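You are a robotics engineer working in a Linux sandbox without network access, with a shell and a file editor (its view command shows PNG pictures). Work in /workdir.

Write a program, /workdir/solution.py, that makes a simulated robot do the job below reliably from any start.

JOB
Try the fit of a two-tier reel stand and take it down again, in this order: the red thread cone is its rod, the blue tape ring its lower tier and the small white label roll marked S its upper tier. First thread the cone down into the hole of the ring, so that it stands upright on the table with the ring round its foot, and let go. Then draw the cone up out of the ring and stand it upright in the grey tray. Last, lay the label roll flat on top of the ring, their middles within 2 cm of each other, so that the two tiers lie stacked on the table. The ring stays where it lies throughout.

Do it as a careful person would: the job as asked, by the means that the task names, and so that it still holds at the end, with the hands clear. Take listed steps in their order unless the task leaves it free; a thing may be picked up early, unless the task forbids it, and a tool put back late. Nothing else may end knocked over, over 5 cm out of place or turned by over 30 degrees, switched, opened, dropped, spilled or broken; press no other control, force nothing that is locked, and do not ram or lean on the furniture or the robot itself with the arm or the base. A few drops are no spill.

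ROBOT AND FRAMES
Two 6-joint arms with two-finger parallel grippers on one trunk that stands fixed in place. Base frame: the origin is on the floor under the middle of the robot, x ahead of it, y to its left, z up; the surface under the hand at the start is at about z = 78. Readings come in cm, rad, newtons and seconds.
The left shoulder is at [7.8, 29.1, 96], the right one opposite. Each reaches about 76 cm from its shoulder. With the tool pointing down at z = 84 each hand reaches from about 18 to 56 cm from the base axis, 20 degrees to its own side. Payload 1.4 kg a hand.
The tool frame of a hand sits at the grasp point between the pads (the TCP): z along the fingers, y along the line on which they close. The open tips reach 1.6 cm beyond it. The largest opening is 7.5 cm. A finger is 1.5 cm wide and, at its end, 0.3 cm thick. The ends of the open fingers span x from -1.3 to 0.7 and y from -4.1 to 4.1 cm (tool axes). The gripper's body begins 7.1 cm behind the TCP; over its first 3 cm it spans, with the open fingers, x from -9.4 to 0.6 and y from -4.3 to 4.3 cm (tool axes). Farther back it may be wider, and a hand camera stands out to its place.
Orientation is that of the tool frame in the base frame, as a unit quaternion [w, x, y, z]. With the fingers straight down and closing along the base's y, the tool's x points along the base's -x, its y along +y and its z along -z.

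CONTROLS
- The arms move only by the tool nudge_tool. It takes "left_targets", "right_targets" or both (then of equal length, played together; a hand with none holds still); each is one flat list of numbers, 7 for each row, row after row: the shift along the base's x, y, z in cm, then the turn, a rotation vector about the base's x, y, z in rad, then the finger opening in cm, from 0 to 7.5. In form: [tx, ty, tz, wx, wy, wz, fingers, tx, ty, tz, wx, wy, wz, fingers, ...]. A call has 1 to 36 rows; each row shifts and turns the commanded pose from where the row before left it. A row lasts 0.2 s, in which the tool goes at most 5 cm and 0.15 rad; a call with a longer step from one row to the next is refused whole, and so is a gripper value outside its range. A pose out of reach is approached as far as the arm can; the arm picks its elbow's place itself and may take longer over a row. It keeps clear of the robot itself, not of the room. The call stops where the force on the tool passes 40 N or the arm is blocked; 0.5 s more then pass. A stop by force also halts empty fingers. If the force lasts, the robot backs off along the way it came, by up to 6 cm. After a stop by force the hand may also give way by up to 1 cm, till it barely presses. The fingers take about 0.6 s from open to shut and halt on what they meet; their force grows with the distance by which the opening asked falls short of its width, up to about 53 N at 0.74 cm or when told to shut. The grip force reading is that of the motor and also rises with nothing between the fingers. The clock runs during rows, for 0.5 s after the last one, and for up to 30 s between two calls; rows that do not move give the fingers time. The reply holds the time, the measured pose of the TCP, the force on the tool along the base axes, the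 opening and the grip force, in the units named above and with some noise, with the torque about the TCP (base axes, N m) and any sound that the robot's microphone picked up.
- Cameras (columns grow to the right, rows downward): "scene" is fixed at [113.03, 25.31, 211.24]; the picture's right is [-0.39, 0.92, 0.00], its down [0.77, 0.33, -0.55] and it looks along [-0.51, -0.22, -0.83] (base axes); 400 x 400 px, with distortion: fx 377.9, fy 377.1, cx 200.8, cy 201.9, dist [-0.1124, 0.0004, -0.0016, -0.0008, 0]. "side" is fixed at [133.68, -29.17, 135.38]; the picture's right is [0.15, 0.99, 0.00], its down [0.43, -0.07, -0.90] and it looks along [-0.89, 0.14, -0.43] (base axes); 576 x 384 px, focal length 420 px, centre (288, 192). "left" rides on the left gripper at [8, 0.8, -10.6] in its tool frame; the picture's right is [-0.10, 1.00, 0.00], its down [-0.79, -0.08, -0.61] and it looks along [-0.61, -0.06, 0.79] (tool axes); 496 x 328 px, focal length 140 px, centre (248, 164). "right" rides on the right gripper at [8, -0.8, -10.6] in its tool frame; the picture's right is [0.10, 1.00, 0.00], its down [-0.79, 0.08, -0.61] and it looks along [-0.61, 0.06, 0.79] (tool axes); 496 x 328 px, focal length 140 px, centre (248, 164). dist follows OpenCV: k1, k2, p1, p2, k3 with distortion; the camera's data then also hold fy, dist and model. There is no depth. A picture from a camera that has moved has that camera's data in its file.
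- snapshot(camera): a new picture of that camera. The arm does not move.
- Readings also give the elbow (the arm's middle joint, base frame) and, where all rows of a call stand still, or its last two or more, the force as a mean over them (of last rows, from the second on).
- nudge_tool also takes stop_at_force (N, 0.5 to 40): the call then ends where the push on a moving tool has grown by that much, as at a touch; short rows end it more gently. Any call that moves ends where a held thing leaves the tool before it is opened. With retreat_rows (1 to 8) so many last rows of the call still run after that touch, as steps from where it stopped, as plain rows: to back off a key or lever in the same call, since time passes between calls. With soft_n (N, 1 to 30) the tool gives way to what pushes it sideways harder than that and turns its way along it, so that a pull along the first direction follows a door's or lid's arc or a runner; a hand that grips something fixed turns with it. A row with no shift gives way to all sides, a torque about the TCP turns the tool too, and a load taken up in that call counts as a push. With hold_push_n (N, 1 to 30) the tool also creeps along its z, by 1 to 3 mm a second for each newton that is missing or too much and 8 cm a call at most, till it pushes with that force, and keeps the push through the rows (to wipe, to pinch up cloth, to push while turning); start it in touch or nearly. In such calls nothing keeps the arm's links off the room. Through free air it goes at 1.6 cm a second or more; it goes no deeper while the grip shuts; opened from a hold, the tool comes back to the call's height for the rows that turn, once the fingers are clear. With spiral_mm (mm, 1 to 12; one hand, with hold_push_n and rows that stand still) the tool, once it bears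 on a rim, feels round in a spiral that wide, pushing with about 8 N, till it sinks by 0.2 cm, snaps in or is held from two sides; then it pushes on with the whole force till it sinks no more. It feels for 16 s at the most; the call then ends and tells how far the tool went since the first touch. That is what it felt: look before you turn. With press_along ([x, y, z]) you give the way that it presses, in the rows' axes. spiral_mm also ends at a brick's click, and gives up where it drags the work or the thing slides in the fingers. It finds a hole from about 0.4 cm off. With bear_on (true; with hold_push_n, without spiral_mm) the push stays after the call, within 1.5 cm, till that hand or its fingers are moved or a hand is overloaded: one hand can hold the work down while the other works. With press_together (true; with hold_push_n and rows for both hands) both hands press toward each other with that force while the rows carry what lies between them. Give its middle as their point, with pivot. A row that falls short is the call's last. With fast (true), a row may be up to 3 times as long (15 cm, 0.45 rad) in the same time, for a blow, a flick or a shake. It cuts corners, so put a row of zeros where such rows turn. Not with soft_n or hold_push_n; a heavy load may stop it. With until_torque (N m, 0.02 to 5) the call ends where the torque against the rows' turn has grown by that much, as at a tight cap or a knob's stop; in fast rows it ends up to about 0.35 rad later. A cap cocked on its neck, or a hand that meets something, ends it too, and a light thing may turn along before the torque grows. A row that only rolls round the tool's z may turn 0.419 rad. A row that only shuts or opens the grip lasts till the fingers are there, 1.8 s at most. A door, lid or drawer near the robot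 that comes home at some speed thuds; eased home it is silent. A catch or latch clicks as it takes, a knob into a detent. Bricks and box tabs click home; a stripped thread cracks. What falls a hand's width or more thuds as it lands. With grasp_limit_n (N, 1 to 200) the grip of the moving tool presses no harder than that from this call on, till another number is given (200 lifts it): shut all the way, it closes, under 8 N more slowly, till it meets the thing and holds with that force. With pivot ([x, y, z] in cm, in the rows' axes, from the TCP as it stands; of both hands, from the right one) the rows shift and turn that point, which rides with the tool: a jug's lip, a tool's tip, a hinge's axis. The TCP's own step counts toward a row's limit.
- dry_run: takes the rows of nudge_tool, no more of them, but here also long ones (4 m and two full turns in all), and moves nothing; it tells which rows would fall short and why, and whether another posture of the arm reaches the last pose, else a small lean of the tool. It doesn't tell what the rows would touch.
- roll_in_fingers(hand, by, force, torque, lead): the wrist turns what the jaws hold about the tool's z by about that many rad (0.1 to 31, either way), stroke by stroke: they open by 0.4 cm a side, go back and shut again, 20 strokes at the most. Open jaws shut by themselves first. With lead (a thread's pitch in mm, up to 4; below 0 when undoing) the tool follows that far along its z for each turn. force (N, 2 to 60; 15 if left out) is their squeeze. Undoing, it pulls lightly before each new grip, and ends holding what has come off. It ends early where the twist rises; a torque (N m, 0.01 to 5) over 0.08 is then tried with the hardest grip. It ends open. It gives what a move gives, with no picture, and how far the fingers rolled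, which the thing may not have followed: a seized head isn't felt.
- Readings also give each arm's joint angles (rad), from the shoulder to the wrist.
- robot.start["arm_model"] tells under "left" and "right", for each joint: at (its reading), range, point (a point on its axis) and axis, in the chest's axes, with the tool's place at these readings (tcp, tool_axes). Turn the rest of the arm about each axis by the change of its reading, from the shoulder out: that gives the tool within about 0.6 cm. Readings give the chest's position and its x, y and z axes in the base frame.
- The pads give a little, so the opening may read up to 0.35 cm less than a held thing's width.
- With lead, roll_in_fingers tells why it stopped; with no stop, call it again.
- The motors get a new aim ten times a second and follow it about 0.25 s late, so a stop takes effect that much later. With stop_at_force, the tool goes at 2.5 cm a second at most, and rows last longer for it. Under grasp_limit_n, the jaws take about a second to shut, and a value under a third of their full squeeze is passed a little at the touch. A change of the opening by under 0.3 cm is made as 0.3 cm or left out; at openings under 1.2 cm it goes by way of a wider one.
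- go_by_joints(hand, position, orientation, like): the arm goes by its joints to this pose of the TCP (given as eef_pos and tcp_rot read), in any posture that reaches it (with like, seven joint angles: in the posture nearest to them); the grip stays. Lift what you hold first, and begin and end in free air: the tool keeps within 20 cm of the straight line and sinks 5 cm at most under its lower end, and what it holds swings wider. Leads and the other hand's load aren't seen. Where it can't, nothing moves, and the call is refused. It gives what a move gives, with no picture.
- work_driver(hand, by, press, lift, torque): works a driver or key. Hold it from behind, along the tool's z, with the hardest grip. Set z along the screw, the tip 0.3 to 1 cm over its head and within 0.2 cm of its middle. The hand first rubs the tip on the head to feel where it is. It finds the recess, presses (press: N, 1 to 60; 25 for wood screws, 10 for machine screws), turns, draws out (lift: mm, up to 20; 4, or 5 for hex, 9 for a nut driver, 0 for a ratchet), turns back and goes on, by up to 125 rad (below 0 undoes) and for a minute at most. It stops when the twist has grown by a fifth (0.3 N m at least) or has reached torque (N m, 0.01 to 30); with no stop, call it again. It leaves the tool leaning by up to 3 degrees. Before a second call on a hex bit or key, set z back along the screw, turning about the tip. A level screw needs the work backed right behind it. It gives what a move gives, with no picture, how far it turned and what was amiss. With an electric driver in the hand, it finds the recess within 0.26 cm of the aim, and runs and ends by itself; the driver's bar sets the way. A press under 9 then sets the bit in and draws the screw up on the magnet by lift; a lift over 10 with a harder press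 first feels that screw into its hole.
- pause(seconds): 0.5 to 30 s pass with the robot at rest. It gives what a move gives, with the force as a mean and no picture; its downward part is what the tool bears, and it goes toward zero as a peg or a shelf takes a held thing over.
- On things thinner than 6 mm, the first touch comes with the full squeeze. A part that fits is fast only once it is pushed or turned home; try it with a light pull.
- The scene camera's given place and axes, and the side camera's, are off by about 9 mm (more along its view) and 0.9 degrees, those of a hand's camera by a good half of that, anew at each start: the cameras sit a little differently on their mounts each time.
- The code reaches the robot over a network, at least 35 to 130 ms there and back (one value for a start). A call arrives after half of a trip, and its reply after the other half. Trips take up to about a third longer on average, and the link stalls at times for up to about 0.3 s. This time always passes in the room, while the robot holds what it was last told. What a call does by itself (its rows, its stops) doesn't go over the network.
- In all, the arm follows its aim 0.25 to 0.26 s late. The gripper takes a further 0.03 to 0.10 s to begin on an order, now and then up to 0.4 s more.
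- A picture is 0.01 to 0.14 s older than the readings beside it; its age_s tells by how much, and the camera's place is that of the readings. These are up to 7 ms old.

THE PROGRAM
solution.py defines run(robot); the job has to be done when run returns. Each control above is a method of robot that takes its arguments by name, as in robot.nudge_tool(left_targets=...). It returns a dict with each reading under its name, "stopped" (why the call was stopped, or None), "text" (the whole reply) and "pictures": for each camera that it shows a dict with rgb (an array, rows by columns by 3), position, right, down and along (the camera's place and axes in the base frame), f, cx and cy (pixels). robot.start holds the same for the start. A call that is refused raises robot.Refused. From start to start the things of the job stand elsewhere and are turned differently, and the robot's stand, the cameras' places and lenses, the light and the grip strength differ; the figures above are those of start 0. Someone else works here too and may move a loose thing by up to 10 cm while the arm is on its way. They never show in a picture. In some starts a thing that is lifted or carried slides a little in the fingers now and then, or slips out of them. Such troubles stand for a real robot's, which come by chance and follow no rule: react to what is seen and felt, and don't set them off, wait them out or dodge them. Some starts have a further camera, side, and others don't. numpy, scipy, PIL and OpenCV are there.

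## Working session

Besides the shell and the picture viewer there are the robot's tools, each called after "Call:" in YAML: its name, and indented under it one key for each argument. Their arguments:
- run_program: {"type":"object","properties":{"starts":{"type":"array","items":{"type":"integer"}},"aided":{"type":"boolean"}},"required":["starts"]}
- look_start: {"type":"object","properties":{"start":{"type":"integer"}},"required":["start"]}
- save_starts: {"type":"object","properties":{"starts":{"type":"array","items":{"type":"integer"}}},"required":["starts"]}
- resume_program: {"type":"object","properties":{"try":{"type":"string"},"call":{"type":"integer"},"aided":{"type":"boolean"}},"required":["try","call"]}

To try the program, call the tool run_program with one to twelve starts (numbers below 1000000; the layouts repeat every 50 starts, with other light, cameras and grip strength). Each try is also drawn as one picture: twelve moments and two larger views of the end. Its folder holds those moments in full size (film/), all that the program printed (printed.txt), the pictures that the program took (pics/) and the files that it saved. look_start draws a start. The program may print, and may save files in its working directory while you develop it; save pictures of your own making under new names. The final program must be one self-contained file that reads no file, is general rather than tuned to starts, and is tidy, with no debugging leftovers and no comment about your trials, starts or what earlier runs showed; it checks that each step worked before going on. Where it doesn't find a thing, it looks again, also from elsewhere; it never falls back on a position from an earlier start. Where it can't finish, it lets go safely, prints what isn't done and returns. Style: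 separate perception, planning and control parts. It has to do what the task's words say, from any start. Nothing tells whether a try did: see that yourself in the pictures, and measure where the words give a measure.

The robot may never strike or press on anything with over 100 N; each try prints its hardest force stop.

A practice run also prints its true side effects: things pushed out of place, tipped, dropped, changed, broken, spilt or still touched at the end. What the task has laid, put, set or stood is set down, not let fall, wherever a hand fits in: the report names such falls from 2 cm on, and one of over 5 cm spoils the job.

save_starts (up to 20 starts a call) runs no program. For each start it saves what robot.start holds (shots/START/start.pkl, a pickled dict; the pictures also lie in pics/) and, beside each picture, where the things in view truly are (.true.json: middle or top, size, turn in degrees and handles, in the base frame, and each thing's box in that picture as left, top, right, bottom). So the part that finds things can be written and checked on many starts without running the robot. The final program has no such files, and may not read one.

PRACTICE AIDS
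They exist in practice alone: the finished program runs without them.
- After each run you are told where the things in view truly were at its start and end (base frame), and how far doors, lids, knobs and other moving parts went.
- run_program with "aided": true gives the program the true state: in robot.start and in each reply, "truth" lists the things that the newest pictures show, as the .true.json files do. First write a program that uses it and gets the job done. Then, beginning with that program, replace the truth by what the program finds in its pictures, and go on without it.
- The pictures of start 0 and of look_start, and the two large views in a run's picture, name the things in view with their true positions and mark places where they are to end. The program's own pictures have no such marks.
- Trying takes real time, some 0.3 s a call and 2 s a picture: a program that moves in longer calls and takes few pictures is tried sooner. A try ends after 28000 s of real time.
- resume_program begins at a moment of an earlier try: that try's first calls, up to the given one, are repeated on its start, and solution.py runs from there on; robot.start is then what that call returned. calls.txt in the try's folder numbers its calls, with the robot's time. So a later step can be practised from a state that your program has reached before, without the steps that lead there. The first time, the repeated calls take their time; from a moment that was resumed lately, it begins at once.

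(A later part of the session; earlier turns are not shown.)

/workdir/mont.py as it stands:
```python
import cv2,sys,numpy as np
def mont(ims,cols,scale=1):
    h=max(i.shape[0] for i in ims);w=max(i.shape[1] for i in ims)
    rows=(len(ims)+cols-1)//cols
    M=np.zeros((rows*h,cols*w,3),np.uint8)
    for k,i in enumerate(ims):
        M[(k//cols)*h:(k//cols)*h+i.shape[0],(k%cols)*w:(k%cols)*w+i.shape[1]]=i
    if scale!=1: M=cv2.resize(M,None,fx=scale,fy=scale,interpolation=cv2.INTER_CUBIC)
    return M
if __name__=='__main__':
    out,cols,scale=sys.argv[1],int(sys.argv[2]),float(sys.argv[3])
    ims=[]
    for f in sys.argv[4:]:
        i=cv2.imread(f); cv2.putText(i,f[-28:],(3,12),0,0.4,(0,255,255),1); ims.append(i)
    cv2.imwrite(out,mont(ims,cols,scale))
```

View /workdir/v/a.png

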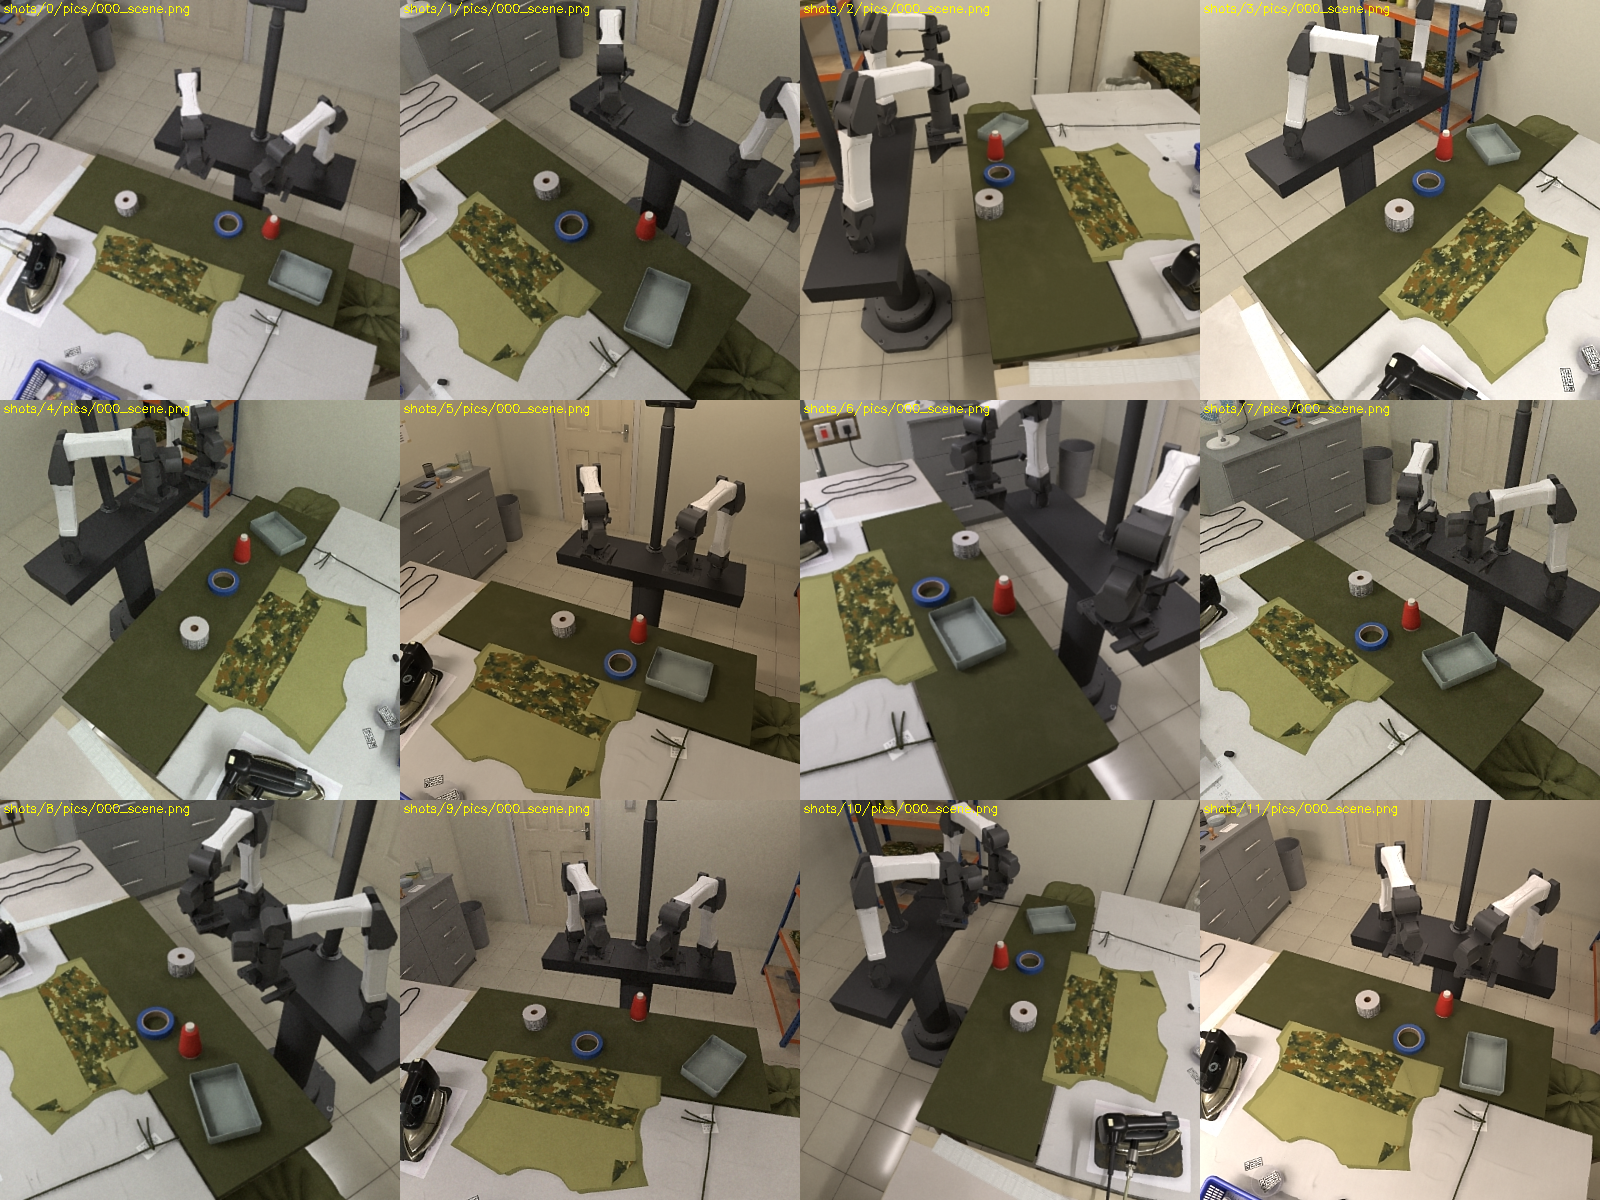

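View /workdir/v/b.png

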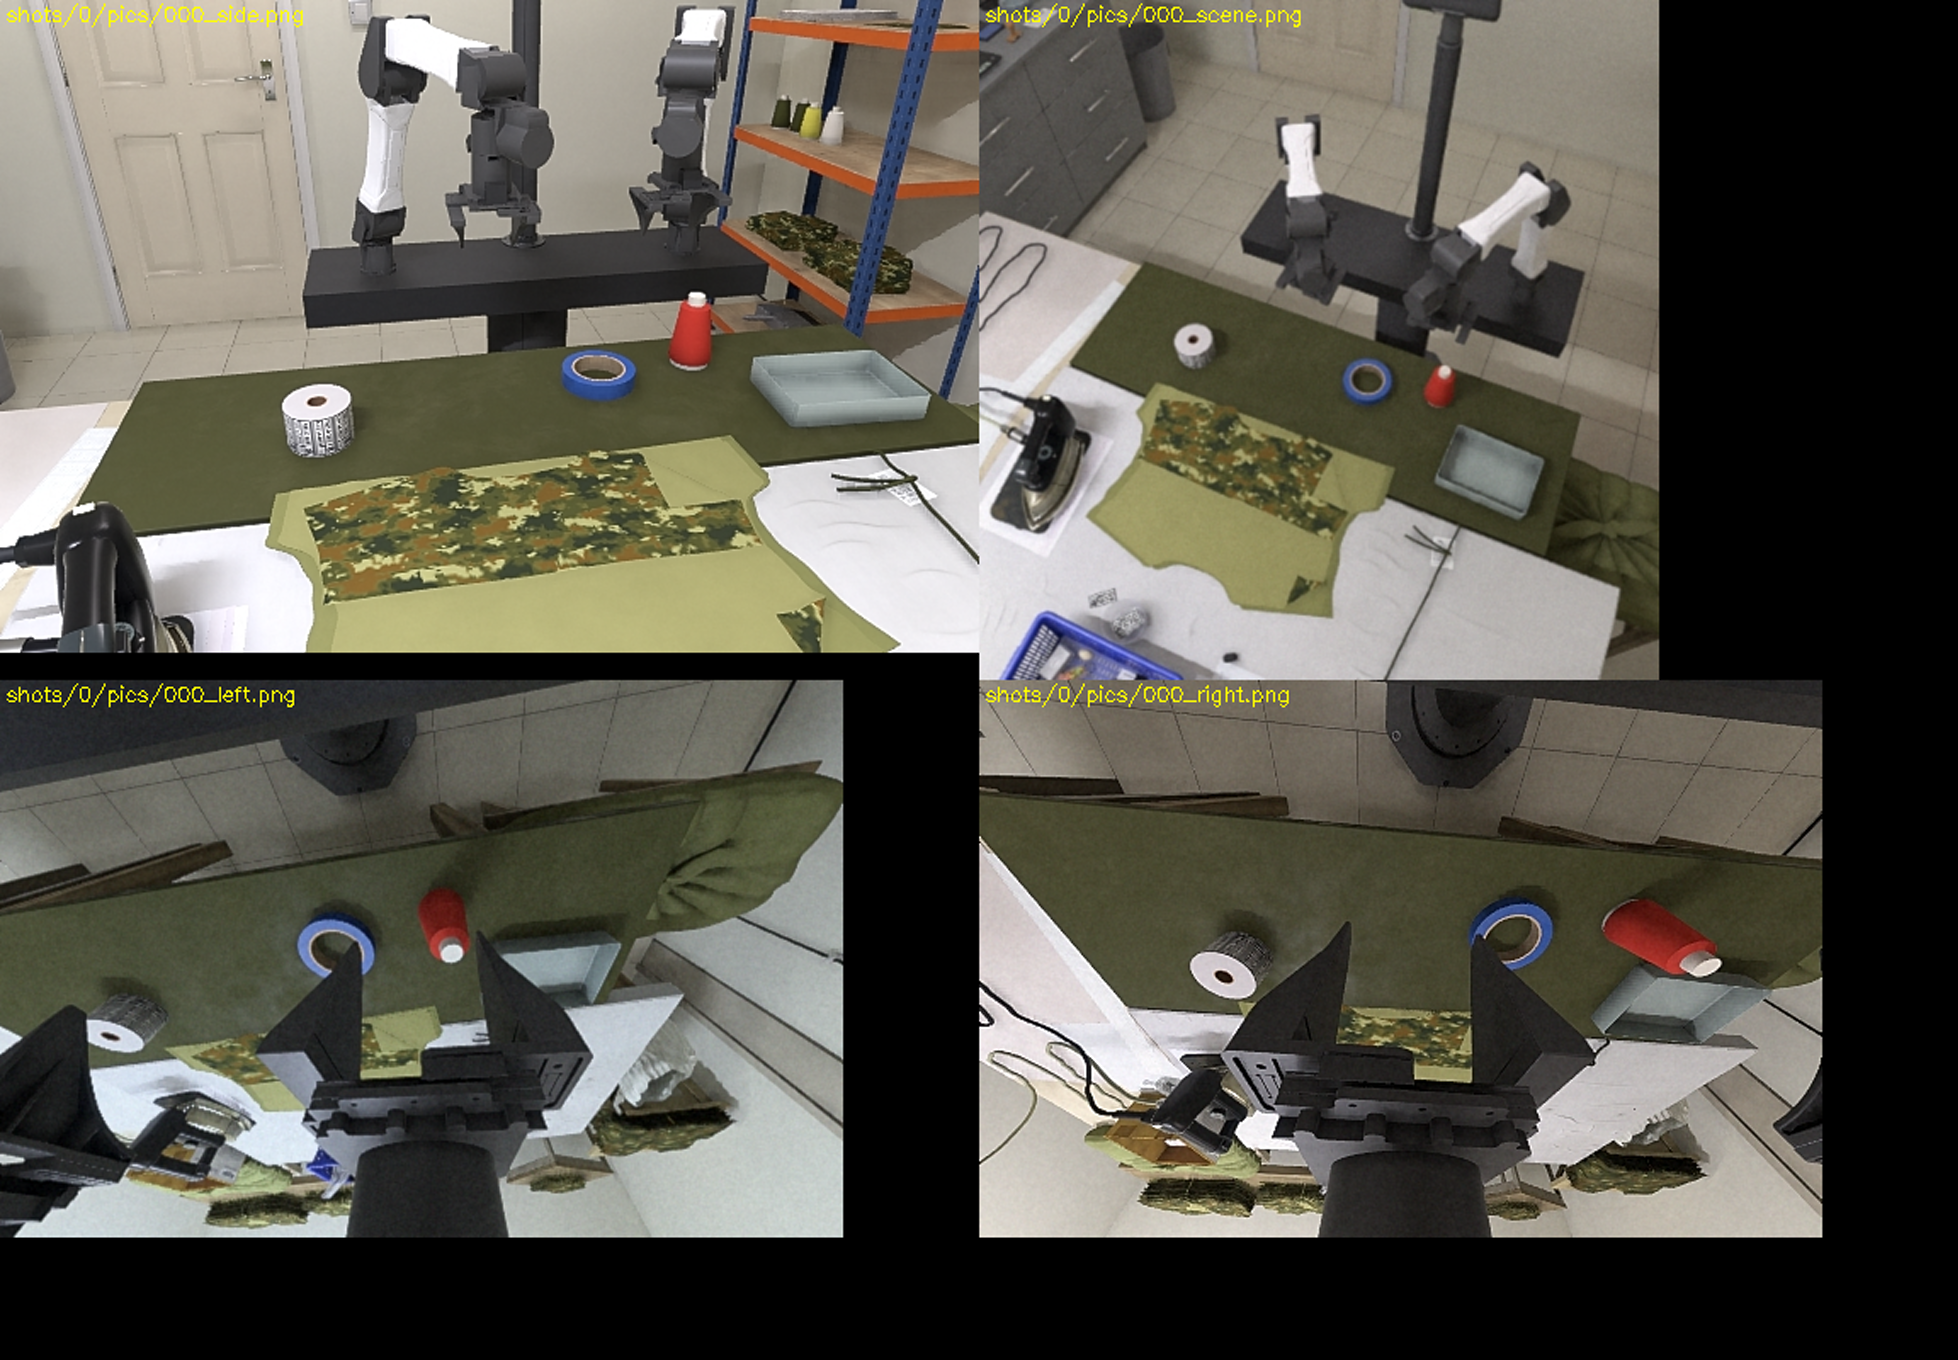

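```bash
cd /workdir; cat > crops.py <<'E'
import cv2,json,numpy as np,sys
from mont import mont
name=sys.argv[1]; cam=sys.argv[2]
ims=[]
for s in range(int(sys.argv[3]),int(sys.argv[4])):
    im=cv2.imread(f'shots/{s}/pics/000_{cam}.png')
    for t in json.load(open(f'shots/{s}/pics/000_{cam}.true.json'))['things']:
        if t['name']==name and 'box' in t:
            l,tp,r,b=t['box']; c=((l+r)//2,(tp+b)//2); h=max(r-l,b-tp)//2+6
            cr=cv2.getRectSubPix(im,(2*h,2*h),c)
            cr=cv2.resize(cr,(320,320),interpolation=cv2.INTER_CUBIC); cv2.putText(cr,str(s),(3,12),0,0.5,(0,255,255),1)
            ims.append(cr)
cv2.imwrite(sys.argv[5],mont(ims,5))
E
python3 crops.py "label roll" right 0 15 v/a.png; python3 crops.py "thread cone" side 0 10 v/b.png;  python3 crops.py "masking tape" right 0 10 v/c.png; python3 mont.py v/d.png 1 1 v/b.png v/c.png
```

```text
(no output)
```

View /workdir/v/a.png

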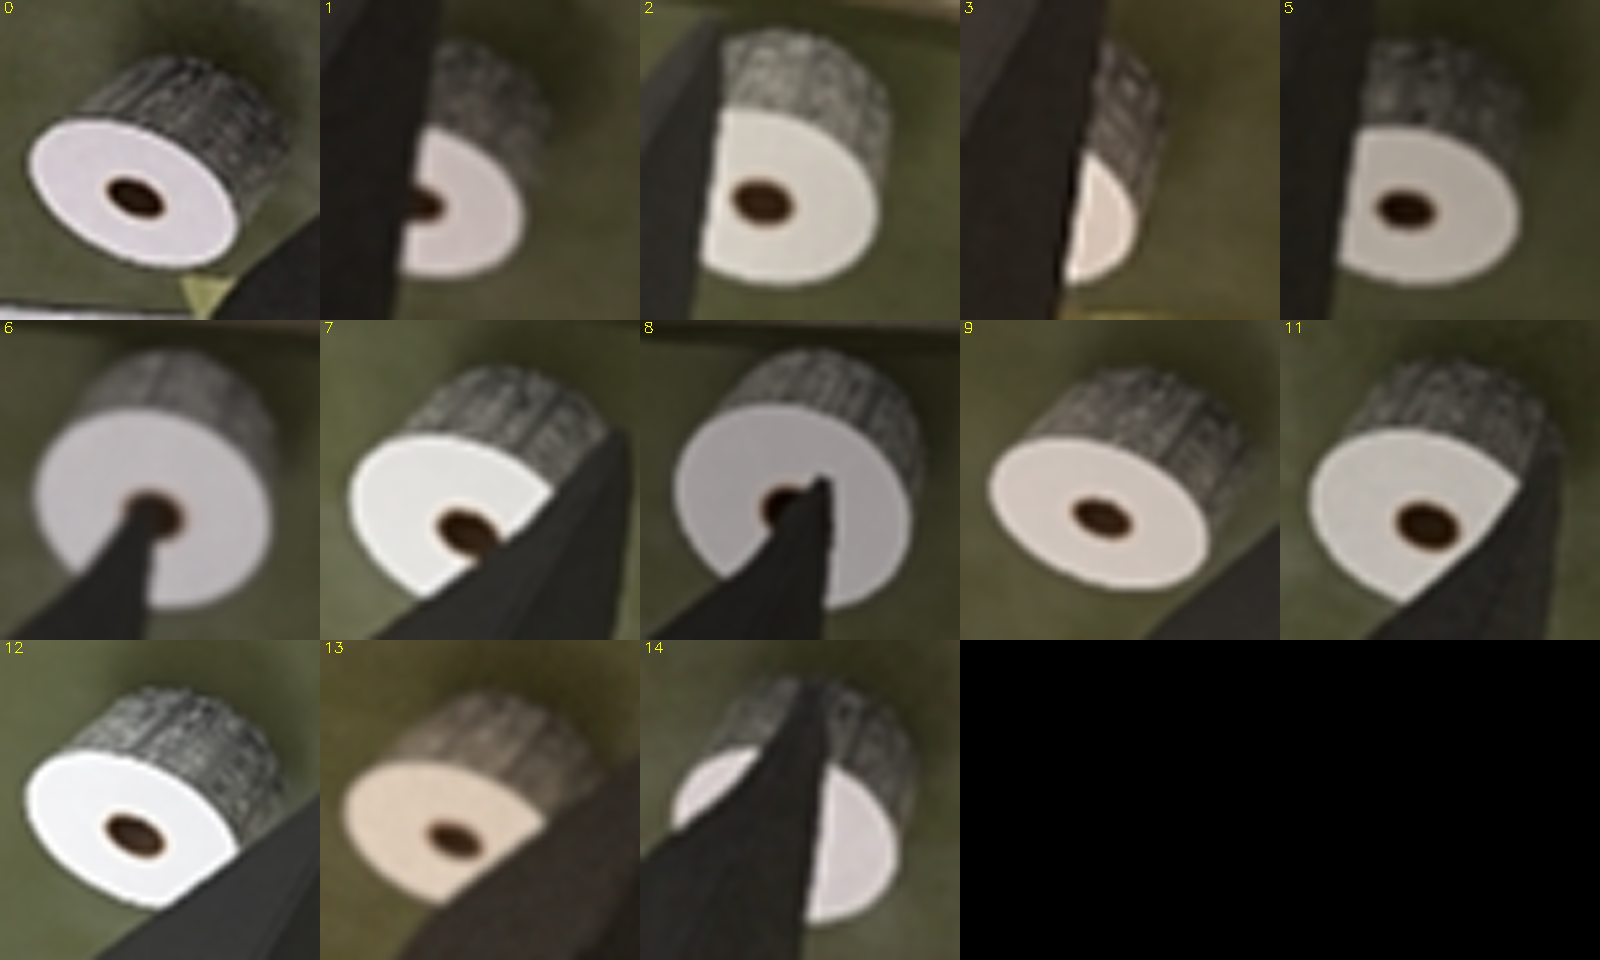

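View /workdir/v/d.png

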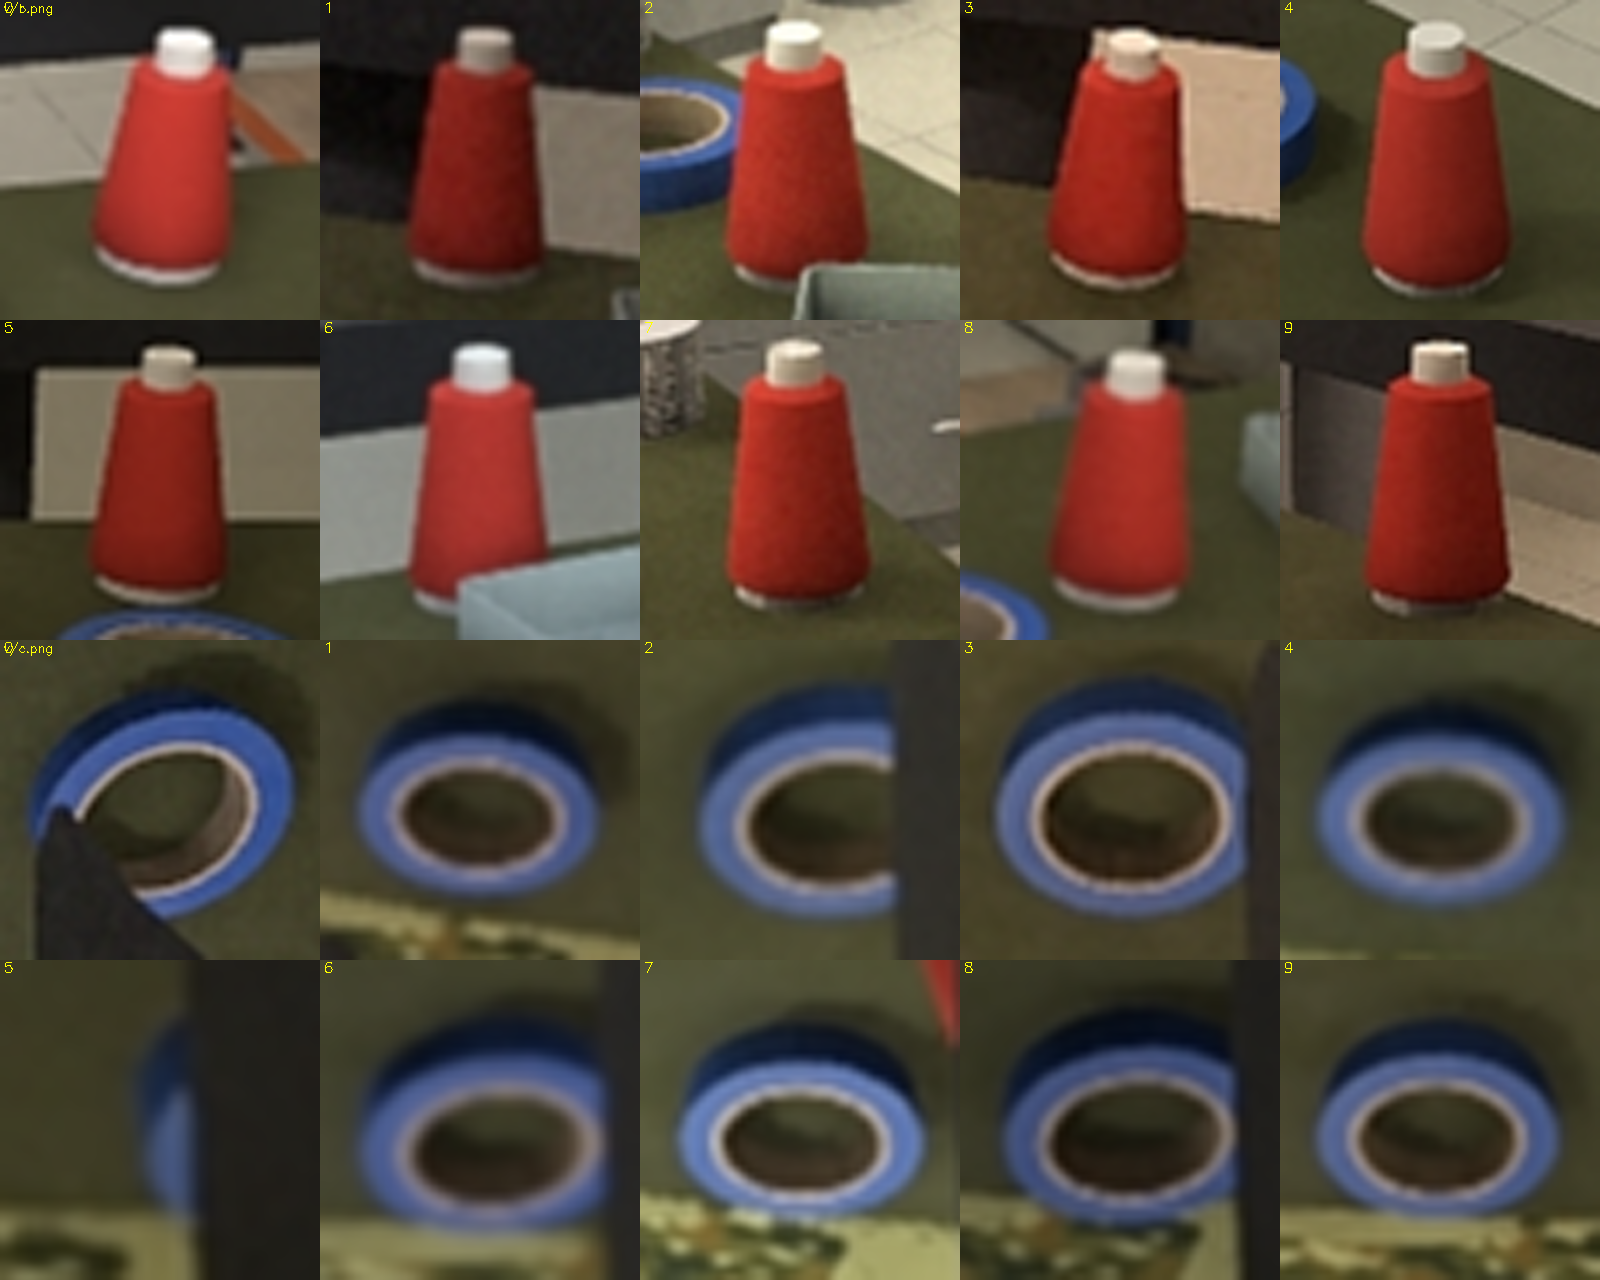

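```bash
cd /workdir; cat > solution.py <<'E'
import pickle, time, numpy as np
def show(r):
    print({k:(v if k!='pictures' else list(v)) for k,v in r.items() if k not in('arm_model',)})
def run(robot):
    print([a for a in dir(robot) if not a.startswith('_')])
    show(robot.start)
    log=[robot.start]
    r=robot.nudge_tool(left_targets=[1,0,0,0,0,0,7.5]*3+[0,0,0,0,0,0,7.5]*2); show(r); log.append(r)
    r=robot.snapshot(camera='left'); show(r); log.append(r)
    r=robot.pause(seconds=0.5); show(r); log.append(r)
    r=robot.dry_run(left_targets=[30,0,-10,0,0,0,7.5]); show(r)
    r=robot.nudge_tool(left_targets=[0,0,0,0,0,0,4.0]*2,right_targets=[0,0,0,0,0,0,4.0]*2); show(r); log.append(r)
    r=robot.nudge_tool(left_targets=[0,0,0,0,0,0,0.0]*2,right_targets=[0,0,0,0,0,0,0.0]*2); show(r); log.append(r)
    r=robot.nudge_tool(right_targets=[0,0,0,0,0,0,7.5]*2); show(r); log.append(r)
    r=robot.go_by_joints(hand='left',position=[40,25,100],orientation=[0,0,1,0]); show(r); log.append(r)
    pickle.dump(log,open('log.pkl','wb'))
E
```

```text
(no output)
```

Call:
run_program:
  starts: [0]
  aided: true

```text
start 0: the program ran to its end; ended at 7 s after 8 calls; force stops 0; side effects: none; picture: runs/003_start0/film.png
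truly, at the start (base frame, cm): thread cone middle [36.8, 19.2, 83.9], turned 40.0 degrees; olive table leaf top [41.5, -8.0, 78.0], turned -90.0 degrees; label tray top [51.5, 35.5, 78.4], turned 87.0 degrees; label roll middle [48.6, -39.3, 80.9], turned -61.0 degrees; masking tape middle [40.5, 2.6, 79.2], turned -90.0 degrees; sorting tray middle [51.5, 35.5, 80.0], turned 87.0 degrees; shirt back panel middle [69.0, -14.1, 78.3], its own corners [[59.4, 14.8, 78.3], [60.0, -42.5, 78.2], [63.8, -40.6, 78.4], [71.1, 2.0, 78.5]], 57% lying open
truly, at the end (base frame, cm): thread cone middle [36.8, 19.2, 83.9], turned 40.0 degrees; olive table leaf top [41.5, -8.0, 78.0], turned -90.0 degrees; label tray top [51.5, 35.5, 78.4], turned 87.0 degrees; label roll middle [48.6, -39.3, 80.9], turned -61.0 degrees; masking tape middle [40.5, 2.6, 79.2], turned -90.0 degrees; sorting tray middle [51.5, 35.5, 80.0], turned 87.0 degrees; looped cloth scrap middle [71.0, 28.7, 78.5]; bundle ticket middle [71.6, 31.9, 78.0], its own corners [[68.0, 33.5, 78.0], [69.1, 29.0, 78.0], [75.1, 30.4, 78.0], [74.1, 34.9, 78.0]], 100% lying open; shirt back panel middle [69.0, -14.1, 78.3], its own corners [[59.4, 14.8, 78.3], [60.0, -42.5, 78.2], [63.8, -40.6, 78.4], [71.1, 2.0, 78.5]], 57% lying open
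h: 7.49\nright_grasp_force: 0.0\nright_joint angles: [0.538, 0.26, 0.0, 1.47, 1.405, 1.576, 0.532]\nright_elbow: [13.51, -25.5, 121.5]\nchest position: [0.01, -0.01, 96.0]\nchest axes: [[1.0, 0.0, 0.0], [0.0, 1.0, 0.0], [0.0, 0.0, 1.0]]', 'time_s': 7.3, 'left_eef_pos': [39.95, 25.01, 100.1], 'left_tcp_rot': [0.006, -0.002, 1.0, 0.001], 'left_wrist_force': [-6.2, 0.9, -4.6], 'left_wrist_torque': [-0.02, -0.04, 0.04], 'left_gripper_width': 0.0, 'left_grasp_force': 40.4, 'left_joint angles': [0.131, 0.452, 0.0, 1.182, 1.496, 1.574, 0.134], 'left_elbow': [19.41, 28.21, 119.7], 'right_eef_pos': [30.97, -12.67, 99.51], 'right_tcp_rot': [0.004, -0.003, 1.0, -0.001], 'right_wrist_force': [-1.5, -1.0, -1.6], 'right_wrist_torque': [0.02, -0.03, 0.01], 'right_gripper_width': 7.49, 'right_grasp_force': 0.0, 'right_joint angles': [0.538, 0.26, 0.0, 1.47, 1.405, 1.576, 0.532], 'right_elbow': [13.51, -25.5, 121.5], 'chest position': [0.01, -0.01, 96.0], 'chest axes': [[1.0, 0.0, 0.0], [0.0, 1.0, 0.0], [0.0, 0.0, 1.0]], 'truth': [{'name': 'thread cone', 'centre': [36.8, 19.2, 83.9], 'size': [6.8, 6.8, 11.8], 'yaw': 40.0, 'tilt': 0, 'foot_top_z': [78.0, 89.8]}, {'name': 'olive table leaf', 'top': [41.5, -8.0, 78.0], 'size': [118.0, 25.6], 'yaw': -90.0}, {'name': 'label tray', 'top': [51.5, 35.5, 78.4], 'size': [19.4, 13.4], 'yaw': 87.0}, {'name': 'label roll', 'centre': [48.6, -39.3, 80.9], 'size': [8.9, 9.0, 5.8], 'yaw': -61.0, 'tilt': 0, 'foot_top_z': [78.0, 83.8]}, {'name': 'masking tape', 'centre': [40.5, 2.6, 79.2], 'size': [11.2, 11.2, 2.5], 'yaw': -90.0, 'tilt': 0, 'foot_top_z': [78.0, 80.5]}, {'name': 'sorting tray', 'centre': [51.5, 35.5, 80.0], 'size': [20.0, 14.0, 4.0], 'yaw': 87.0, 'tilt': 0, 'foot_top_z': [78.0, 82.0]}, {'name': 'looped cloth scrap', 'centre': [71.0, 28.7, 78.5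], 'corners': [[71.7, 33.4, 79.2], [71.5, 33.5, 78.9], [68.7, 24.3, 78.4], [71.2, 23.5, 78.3]], 'top_z': 79.5}, {'name': 'bundle ticket', 'centre': [71.6, 31.9, 78.0], 'corners': [[75.1, 30.4, 78.0], [74.1, 34.9, 78.0], [68.0, 33.5, 78.0], [69.1, 29.0, 78.0]], 'top_z': 78.0, 'own_corners': [[68.0, 33.5, 78.0], [69.1, 29.0, 78.0], [75.1, 30.4, 78.0], [74.1, 34.9, 78.0]], 'lies_open': 1.0}, {'name': 'shirt back panel', 'centre': [69.0, -14.1, 78.3], 'corners': [[78.9, -37.7, 78.2], [78.5, 9.9, 78.3], [59.4, 14.8, 78.3], [60.0, -42.5, 78.2]], 'top_z': 78.7, 'own_corners': [[59.4, 14.8, 78.3], [60.0, -42.5, 78.2], [63.8, -40.6, 78.4], [71.1, 2.0, 78.5]], 'lies_open': 0.57}], 'pictures': []}
```

```bash
cd /workdir; ls -R runs/003_start0 | head -50; cat runs/003_start0/calls.txt; python3 - <<'E'
import re
for l in open('runs/003_start0/printed.txt'):
    l=re.sub(r"'truth': \[.*\}\]","TRUTH",l)
    l=re.sub(r"left_eef_pos: .*?chest axes: \[\[.*?\]\]","...",l)
    print(l[:900] if 'left_eef' not in l else re.sub(r"'right_eef_pos.*TRUTH","",l)[:900])
E
```

```text
runs/003_start0:
calls.txt
film
film.png
log.pkl
pics
printed.txt
solution.py

runs/003_start0/film:
00_0s.png
01_0s.png
02_0s.png
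03_5s.png
04_5s.png
05_5s.png
06_5s.png
07_5s.png
08_5s.png
09_7s.png
10_7s.png
11_7s.png

runs/003_start0/pics:
000_left.json
000_left.png
000_right.json
000_right.png
000_scene.json
000_scene.png
000_side.json
000_side.png
002_left.json
002_left.png
1 1.6 s nudge_tool
2 1.6 s snapshot
3 2.7 s pause
4 2.7 s dry_run
5 3.9 s nudge_tool
6 5.0 s nudge_tool
7 6.4 s nudge_tool
8 7.3 s go_by_joints
['Refused', 'start']

{'stopped': None, 'text': 'time_s: 0.0\n...', 'time_s': 0.0, 'left_eef_pos': [29.35, 15.6, 99.48], 'left_tcp_rot': [0.0, 0.002, 1.0, -0.004], 'left_wrist_force': [0.0, 0.6, -0.2], 'left_wrist_torque': [-0.01, 0.02, 0.02], 'left_gripper_width': 7.5, 'left_grasp_force': 0.0, 'left_joint angles': [0.475, 0.152, 0.0, 1.604, 1.382, 1.564, 0.471], 'left_elbow': [11.31, 27.28, 122.1], , 'pictures': ['scene', 'right', 'left', 'side']}

{'stopped': None, 'text': "time_s: 1.6\n...", 'time_s': 1.6, 'left_eef_pos': [32.24, 15.6, 99.51], 'left_tcp_rot': [0.004, 0.001, 1.0, -0.005], 'left_wrist_force': [-4.2, 1.2, -2.9], 'left_mean force': [-4.99, 1.24, -2.48], 'left_wrist_torque': [0.03, -0.04, 0.07], 'left_gripper_width': 7.5, 'left_grasp_force': 0.2, 'left_joint angles': [0.436, 0.248, 0.0, 1.485, 1.4, 1.564, 0.435], 'left_elbow': [13.7, 26.41, 121.6], , 'pictures': []}

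{'stopped': None, 'text': 'taken', 'taken': '', TRUTH, 'pictures': ['left']}

{'stopped': None, 'text': 'time_s: 2.7\n...', 'time_s': 2.7, 'left_eef_pos': [32.24, 15.6, 99.52], 'left_tcp_rot': [0.004, 0.001, 1.0, -0.005], 'left_wrist_force': [-3.9, 1.2, -1.6], 'left_mean force': [-3.97, 1.11, -2.03], 'left_wrist_torque': [-0.04, -0.06, 0.03], 'left_gripper_width': 7.5, 'left_grasp_force': 0.0, 'left_joint angles': [0.436, 0.248, 0.0, 1.485, 1.4, 1.564, 0.435], 'left_elbow': [13.7, 26.41, 121.6], , 'pictures': []}

{'stopped': None, 'text': 'left hand would fall short: row 1 (row 1: joint 4 at its end (1 is at the shoulder); short by 17.5 cm and 0.0 rad; no clear posture reaches the last pose from here)', 'left hand would fall short': 'row 1 (row 1: joint 4 at its end (1 is at the shoulder); short by 17.5 cm and 0.0 rad; no clear posture reaches the last pose from here)', TRUTH, 'pictures': []}

{'stopped': None, 'text': "time_s: 3.9\n...", 'time_s': 3.9, 'left_eef_pos': [32.29, 15.61, 99.52], 'left_tcp_rot': [0.004, 0.0, 1.0, -0.005], 'left_wrist_force': [-1.3, -0.1, -0.5], 'left_mean force': [-1.58, 0.09, -0.34], 'left_wrist_torque': [-0.04, 0.04, 0.02], 'left_gripper_width': 4.0, 'left_grasp_force': 0.1, 'left_joint angles': [0.435, 0.248, 0.0, 1.485, 1.398, 1.564, 0.435], 'left_elbow': [13.7, 26.41, 121.6], , 'pictures': []}

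{'stopped': None, 'text': "time_s: 5.0\n...", 'time_s': 5.0, 'left_eef_pos': [32.21, 15.62, 99.46], 'left_tcp_rot': [-0.001, 0.0, 1.0, -0.004], 'left_wrist_force': [-3.0, 2.0, -1.4], 'left_mean force': [-3.85, 0.91, -2.24], 'left_wrist_torque': [-0.01, -0.02, 0.06], 'left_gripper_width': 0.0, 'left_grasp_force': 40.4, 'left_joint angles': [0.435, 0.253, 0.0, 1.48, 1.407, 1.564, 0.435], 'left_elbow': [13.78, 26.4, 121.63], , 'pictures': []}

{'stopped': None, 'text': "time_s: 6.4\n...", 'time_s': 6.4, 'left_eef_pos': [32.22, 15.62, 99.46], 'left_tcp_rot': [-0.001, 0.0, 1.0, -0.004], 'left_wrist_force': [-2.2, 0.2, -0.4], 'left_mean force': [-3.45, 1.06, -1.89], 'left_wrist_torque': [0.0, -0.05, 0.01], 'left_gripper_width': 0.0, 'left_grasp_force': 41.0, 'left_joint angles': [0.435, 0.253, 0.0, 1.48, 1.407, 1.564, 0.435], 'left_elbow': [13.78, 26.4, 121.63], , 'pictures': []}

{'stopped': None, 'text': 'time_s: 7.3\n...', 'time_s': 7.3, 'left_eef_pos': [39.95, 25.01, 100.1], 'left_tcp_rot': [0.006, -0.002, 1.0, 0.001], 'left_wrist_force': [-6.2, 0.9, -4.6], 'left_wrist_torque': [-0.02, -0.04, 0.04], 'left_gripper_width': 0.0, 'left_grasp_force': 40.4, 'left_joint angles': [0.131, 0.452, 0.0, 1.182, 1.496, 1.574, 0.134], 'left_elbow': [19.41, 28.21, 119.7], , 'pictures': []}
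```

```bash
cd /workdir; cat > kin.py <<'E'
import numpy as np, pickle
from scipy.spatial.transform import Rotation as Rot
from scipy.optimize import least_squares
class Arm:
    def __init__(s,start,hand):
        m=start['arm_model'][hand]; k=[i for i,a in enumerate(m['axis']) if np.linalg.norm(a)>0.5]
        s.k=k
        C=np.array(start['chest axes']).T; c=np.array(start['chest position'])
        s.at=np.array(m['at'])[k]; s.rng=np.array(m['range'])[k]
        s.pt=np.array(m['point'])[k]@C.T+c; s.ax=np.array(m['axis'])[k]@C.T; s.ax/=np.linalg.norm(s.ax,axis=1)[:,None]
        s.p0=C@np.array(m['tcp'])+c; s.R0=Rot.from_matrix(C@np.array(m['tool_axes']).T).as_matrix()
    def fk(s,q,full=False):
        R=np.eye(3);t=np.zeros(3);P=[];A=[]
        for i in range(6):
            P.append(R@s.pt[i]+t);A.append(R@s.ax[i])
            r=Rot.from_rotvec(s.ax[i]*(q[i]-s.at[i])).as_matrix()
            t=R@(s.pt[i]-r@s.pt[i])+t; R=R@r
        if full: return R@s.p0+t,R@s.R0,np.array(P),np.array(A)
        return R@s.p0+t,R@s.R0
    def ik(s,p,R,q0=None):
        q0=s.at if q0 is None else q0
        def f(q):
            a,b=s.fk(q); return np.r_[a-p,20*Rot.from_matrix(b@R.T).as_rotvec()]
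        r=least_squares(f,np.clip(q0,s.rng[:,0]+1e-3,s.rng[:,1]-1e-3),bounds=(s.rng[:,0],s.rng[:,1]))
        return r.x,np.linalg.norm(r.fun)
DOWN=np.diag([-1.,1,-1])
def tool(az,tilt):
    return Rot.from_euler('z',az).as_matrix()@Rot.from_euler('y',-tilt).as_matrix()@DOWN
E
python3 - <<'E'
from kin import *
d=pickle.load(open('shots/0/start.pkl','rb'))
a=Arm(d,'left')
print(tool(0,0.5))
np.set_printoptions(precision=2,suppress=True)
for z in (85,87,92,97):
  print('z',z)
  for t in (0,10,20,30,40,50,60):
    ok=[]
    for r in range(15,76):
        q,e=a.ik(np.array([6+r,30,z]),tool(0,np.radians(t)))
        if e<0.02 and q[2]>0.25 and np.all(q>a.rng[:,0]+.05) and np.all(q<a.rng[:,1]-.05): ok.append(r)
    print(t,ok[0],ok[-1],a.ik(np.array([6+ok[0],30,z]),tool(0,np.radians(t)))[0],a.ik(np.array([6+ok[-1],30,z]),tool(0,np.radians(t)))[0])
E
python3 - <<'E'
import json,glob,numpy as np
for s in range(30):
    T={}
    for f in glob.glob(f'/workdir/shots/{s}/pics/*.true.json'):
        for t in json.load(open(f))['things']: T[t['name']]=np.array(t.get('centre',t.get('top')))[:2]
    L=np.array([6,30]);R=np.array([6,-30]);n=np.linalg.norm
    print(s,'L: cone %.0f ring %.0f tray %.0f roll %.0f | R: roll %.0f ring %.0f cone %.0f | cone-ring %.0f ring-roll %.0f'%(n(T['thread cone']-L),n(T['masking tape']-L),n(T['label tray']-L),n(T['label roll']-L),n(T['label roll']-R),n(T['masking tape']-R),n(T['thread cone']-R),n(T['thread cone']-T['masking tape']),n(T['label roll']-T['masking tape'])))
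E
```

```text
[[-0.87758256  0.          0.47942554]
 [ 0.          1.          0.        ]
 [-0.47942554  0.         -0.87758256]]
z 85
0 15 47 [-0.   -0.16  2.51  0.79  1.57 -0.  ] [-0.    1.17  0.53  1.44  1.57 -0.  ]
10 15 51 [-0.   -0.37  2.64  0.69  1.57 -0.  ] [-0.    1.15  0.56  1.26  1.57 -0.  ]
20 15 56 [-0.   -0.59  2.76  0.62  1.57 -0.  ] [-0.    1.28  0.32  1.2   1.57 -0.  ]
30 15 60 [-0.   -0.85  2.88  0.59  1.57 -0.  ] [-0.    1.21  0.49  0.91  1.57 -0.  ]
40 15 64 [-0.   -1.17  2.98  0.63  1.57 -0.  ] [-0.    1.21  0.56  0.67  1.57 -0.  ]
50 24 68 [-0.   -0.57  2.99 -0.15  1.57 -0.  ] [-0.    1.27  0.55  0.45  1.57 -0.  ]
60 30 72 [-0.   -0.16  2.97 -0.72  1.57 -0.  ] [-0.    1.45  0.3   0.35  1.57 -0.  ]
z 87
0 15 46 [-0.   -0.21  2.46  0.89  1.57 -0.  ] [-0.    1.08  0.63  1.43  1.57 -0.  ]
10 15 51 [-0.   -0.41  2.58  0.8   1.57 -0.  ] [-0.    1.2   0.37  1.39  1.57 -0.  ]
20 15 55 [-0.   -0.63  2.69  0.73  1.57 -0.  ] [-0.    1.14  0.5   1.15  1.57 -0.  ]
30 15 59 [-0.   -0.88  2.8   0.69  1.57 -0.  ] [-0.    1.11  0.61  0.9   1.57 -0.  ]
40 15 64 [-0.   -1.16  2.9   0.7   1.57 -0.  ] [-0.    1.24  0.43  0.78  1.57 -0.  ]
50 16 68 [-0.   -1.42  3.    0.7   1.57 -0.  ] [-0.    1.28  0.45  0.55  1.57 -0.  ]
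60 28 71 [-0.   -0.44  2.99 -0.46  1.57 -0.  ] [-0.    1.27  0.59  0.24  1.57 -0.  ]
z 92
0 15 43 [-0.   -0.28  2.3   1.12  1.57 -0.  ] [-0.    0.88  0.8   1.46  1.57 -0.  ]
10 15 49 [-0.   -0.47  2.4   1.03  1.57 -0.  ] [-0.    1.07  0.43  1.47  1.57 -0.  ]
20 15 53 [-0.   -0.67  2.5   0.96  1.57 -0.  ] [-0.    1.02  0.55  1.23  1.57 -0.  ]
30 15 58 [-0.   -0.88  2.6   0.89  1.57 -0.  ] [-0.    1.11  0.42  1.1   1.57 -0.  ]
40 15 62 [-0.   -1.11  2.7   0.86  1.57 -0.  ] [-0.    1.06  0.57  0.81  1.57 -0.  ]
50 15 67 [-0.   -1.37  2.79  0.85  1.57 -0.  ] [-0.    1.24  0.32  0.71  1.57 -0.  ]
60 18 70 [-0.   -1.46  2.91  0.64  1.57 -0.  ] [-0.    1.16  0.6   0.33  1.57 -0.  ]
z 97
0 15 38 [-0.   -0.3   2.12  1.32  1.57 -0.  ] [-0.    0.62  1.04  1.47  1.57 -0.  ]
10 15 45 [-0.   -0.47  2.21  1.23  1.57 -0.  ] [-0.    0.8   0.73  1.44  1.57 -0.  ]
20 15 51 [-0.   -0.65  2.3   1.14  1.57 -0.  ] [-0.    0.98  0.41  1.4   1.57 -0.  ]
30 15 55 [-0.   -0.84  2.39  1.06  1.57 -0.  ] [-0.    0.91  0.6   1.12  1.57 -0.  ]
40 15 60 [-0.   -1.04  2.49  0.99  1.57 -0.  ] [-0.    0.97  0.55  0.93  1.57 -0.  ]
50 15 65 [-0.   -1.25  2.59  0.93  1.57 -0.  ] [-0.    1.08  0.43  0.75  1.57 -0.  ]
60 15 69 [-0.01 -1.48  2.68  0.89  1.57 -0.  ] [-0.    1.11  0.49  0.49  1.57 -0.  ]
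0 L: cone 33 ring 44 tray 46 roll 81 | R: roll 44 ring 47 cone 58 | cone-ring 17 ring-roll 43
1 L: cone 39 ring 61 tray 55 roll 68 | R: roll 47 ring 59 cone 61 | cone-ring 25 ring-roll 19
2 L: cone 45 ring 50 tray 49 roll 57 | R: roll 41 ring 55 cone 64 | cone-ring 13 ring-roll 18
3 L: cone 37 ring 51 tray 43 roll 68 | R: roll 45 ring 48 cone 55 | cone-ring 17 ring-roll 19
4 L: cone 51 ring 59 tray 53 roll 79 | R: roll 53 ring 55 cone 63 | cone-ring 15 ring-roll 25
5 L: cone 46 ring 60 tray 52 roll 69 | R: roll 48 ring 66 cone 55 | cone-ring 15 ring-roll 28
6 L: cone 39 ring 62 tray 49 roll 63 | R: roll 33 ring 55 cone 50 | cone-ring 23 ring-roll 24
7 L: cone 51 ring 66 tray 43 roll 71 | R: roll 39 ring 59 cone 49 | cone-ring 15 ring-roll 27
8 L: cone 52 ring 63 tray 49 roll 64 | R: roll 32 ring 56 cone 59 | cone-ring 14 ring-roll 26
9 L: cone 39 ring 65 tray 50 roll 77 | R: roll 42 ring 53 cone 46 | cone-ring 25 ring-roll 24
10 L: cone 47 ring 54 tray 49 roll 76 | R: roll 52 ring 57 cone 46 | cone-ring 12 ring-roll 28
11 L: cone 39 ring 57 tray 47 roll 65 | R: roll 39 ring 53 cone 45 | cone-ring 19 ring-roll 21
12 L: cone 37 ring 50 tray 39 roll 78 | R: roll 39 ring 45 cone 53 | cone-ring 16 ring-roll 34
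13 L: cone 43 ring 62 tray 56 roll 79 | R: roll 43 ring 60 cone 58 | cone-ring 20 ring-roll 36
14 L: cone 33 ring 53 tray 46 roll 70 | R: roll 39 ring 45 cone 55 | cone-ring 24 ring-roll 22
15 L: cone 47 ring 59 tray 49 roll 67 | R: roll 49 ring 58 cone 44 | cone-ring 16 ring-roll 17
16 L: cone 37 ring 49 tray 49 roll 75 | R: roll 44 ring 44 cone 56 | cone-ring 19 ring-roll 28
17 L: cone 41 ring 54 tray 54 roll 67 | R: roll 43 ring 58 cone 46 | cone-ring 16 ring-roll 25
18 L: cone 40 ring 47 tray 53 roll 66 | R: roll 51 ring 60 cone 46 | cone-ring 14 ring-roll 27
19 L: cone 42 ring 52 tray 57 roll 83 | R: roll 50 ring 51 cone 65 | cone-ring 21 ring-roll 37
20 L: cone 33 ring 59 tray 46 roll 81 | R: roll 42 ring 39 cone 50 | cone-ring 30 ring-roll 23
21 L: cone 31 ring 37 tray 44 roll 55 | R: roll 45 ring 45 cone 58 | cone-ring 14 ring-roll 18
22 L: cone 46 ring 60 tray 46 roll 63 | R: roll 42 ring 58 cone 47 | cone-ring 15 ring-roll 21
23 L: cone 44 ring 46 tray 39 roll 63 | R: roll 43 ring 47 cone 59 | cone-ring 14 ring-roll 19
24 L: cone 40 ring 55 tray 43 roll 68 | R: roll 47 ring 55 cone 49 | cone-ring 15 ring-roll 20
25 L: cone 36 ring 58 tray 51 roll 62 | R: roll 50 ring 60 cone 52 | cone-ring 22 ring-roll 14
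26 L: cone 41 ring 56 tray 35 roll 77 | R: roll 45 ring 42 cone 43 | cone-ring 16 ring-roll 22
27 L: cone 42 ring 53 tray 38 roll 75 | R: roll 45 ring 38 cone 46 | cone-ring 15 ring-roll 21
28 L: cone 46 ring 60 tray 44 roll 73 | R: roll 35 ring 42 cone 42 | cone-ring 14 ring-roll 19
29 L: cone 53 ring 54 tray 51 roll 65 | R: roll 37 ring 52 cone 70 | cone-ring 20 ring-roll 24
```

```bash
cd /workdir; cat > explore_common.py <<'E'
import pickle, time, numpy as np
from scipy.spatial.transform import Rotation as Rot, Slerp
DOWN=np.diag([-1.,1,-1])
BASE={'left':np.array([6.,30]),'right':np.array([6.,-30])}
def tool(az,tilt):
    return Rot.from_euler('z',az).as_matrix()@Rot.from_euler('y',-tilt).as_matrix()@DOWN
def quat2R(q): return Rot.from_quat([q[1],q[2],q[3],q[0]]).as_matrix()
class Bot:
    def __init__(s,robot):
        s.r=robot; s.last=robot.start; s.log=[('start',robot.start)]; s.open={'left':7.5,'right':7.5}
        s.truth={t['name']:t for t in robot.start.get('truth',[])}
    def pose(s,h): return np.array(s.last[h+'_eef_pos']),quat2R(s.last[h+'_tcp_rot'])
    def note(s,tag,r):
        s.log.append((tag,r))
        for t in r.get('truth',[]): s.truth[t['name']]=t
    def nudge(s,h,rows,**k):
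        r=s.r.nudge_tool(**{h+'_targets':[float(x) for row in rows for x in row]},**k); s.last=r; s.note(('nudge',h,rows,k),r)
        if r['stopped']: print('stopped',r['stopped'])
        return r
    def move(s,h,p,R,step=3.0,tries=2,**k):
        for i in range(tries):
            p0,R0=s.pose(h); d=p-p0; w=Rot.from_matrix(R@R0.T).as_rotvec()
            if i and np.linalg.norm(d)<0.1 and np.linalg.norm(w)<0.01: break
            n=int(max(1,np.ceil(np.linalg.norm(d)/step),np.ceil(np.linalg.norm(w)/0.1)))
            r=s.nudge(h,[list(d/n)+list(w/n)+[s.open[h]]]*n+[[0]*6+[s.open[h]]],**k)
            p0,R0=s.pose(h)
            print(h,'to',p.round(1),'err',(p0-p).round(2),np.degrees(Rot.from_matrix(R0@R.T).as_rotvec()).round(1),'F',r[h+'_wrist_force'],'w',r[h+'_gripper_width'],r[h+'_grasp_force'])
            if r['stopped']: break
    def grip(s,h,w,**k):
        s.open[h]=w; r=s.nudge(h,[[0]*6+[w]]*2,**k); print('grip',w,r[h+'_gripper_width'],r[h+'_grasp_force'],r[h+'_wrist_force']); return r
    def snap(s,c):
        r=s.r.snapshot(camera=c); r=dict(r); r['state']={k:v for k,v in s.last.items() if k not in('pictures','truth')}; s.note(('snap',c),r); return r['pictures'][c]
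    def radial(s,h,xy,back,z,tilt,side=0):
        d=np.array(xy[:2])-BASE[h]; az=np.arctan2(d[1],d[0]); u=d/np.linalg.norm(d)
        q=np.array(xy[:2])-back*u+side*np.array([-u[1],u[0]])
        d=q-BASE[h]; az=np.arctan2(d[1],d[0])
        return np.r_[q,z],tool(az,np.radians(tilt))
    def save(s): pickle.dump(s.log,open('log.pkl','wb'))
E
cat explore_common.py > solution.py; cat >> solution.py <<'E'
def run(robot):
    b=Bot(robot); T=b.truth
    cone,ring,roll,tray=[T[n].get('centre',T[n].get('top')) for n in('thread cone','masking tape','label roll','label tray')]
    b.move('right',*b.radial('right',(30,-42),0,103,20))
    for xy,back,z,tilt in((cone,10,100,30),(cone,6,95,50),(cone,2,94,50),(ring,6,96,50),(ring,2,94,50),(tray,6,97,50),(tray,10,97,30)):
        b.move('left',*b.radial('left',xy,back,z,tilt)); b.snap('left')
    b.grip('left',4); b.snap('left'); b.grip('left',1.5); b.snap('left')
    b.move('left',*b.radial('left',(30,42),0,103,20))
    for xy,back,z,tilt in((roll,10,100,20),(roll,4,92,20),(roll,2,88,30),(roll,2,88,45),(ring,10,96,30),(ring,3,93,45)):
        b.move('right',*b.radial('right',xy,back,z,tilt)); b.snap('right')
    b.grip('right',4); b.snap('right'); b.grip('right',0); b.snap('right'); b.snap('scene')
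    b.save()
E
```

```text
(no output)
```

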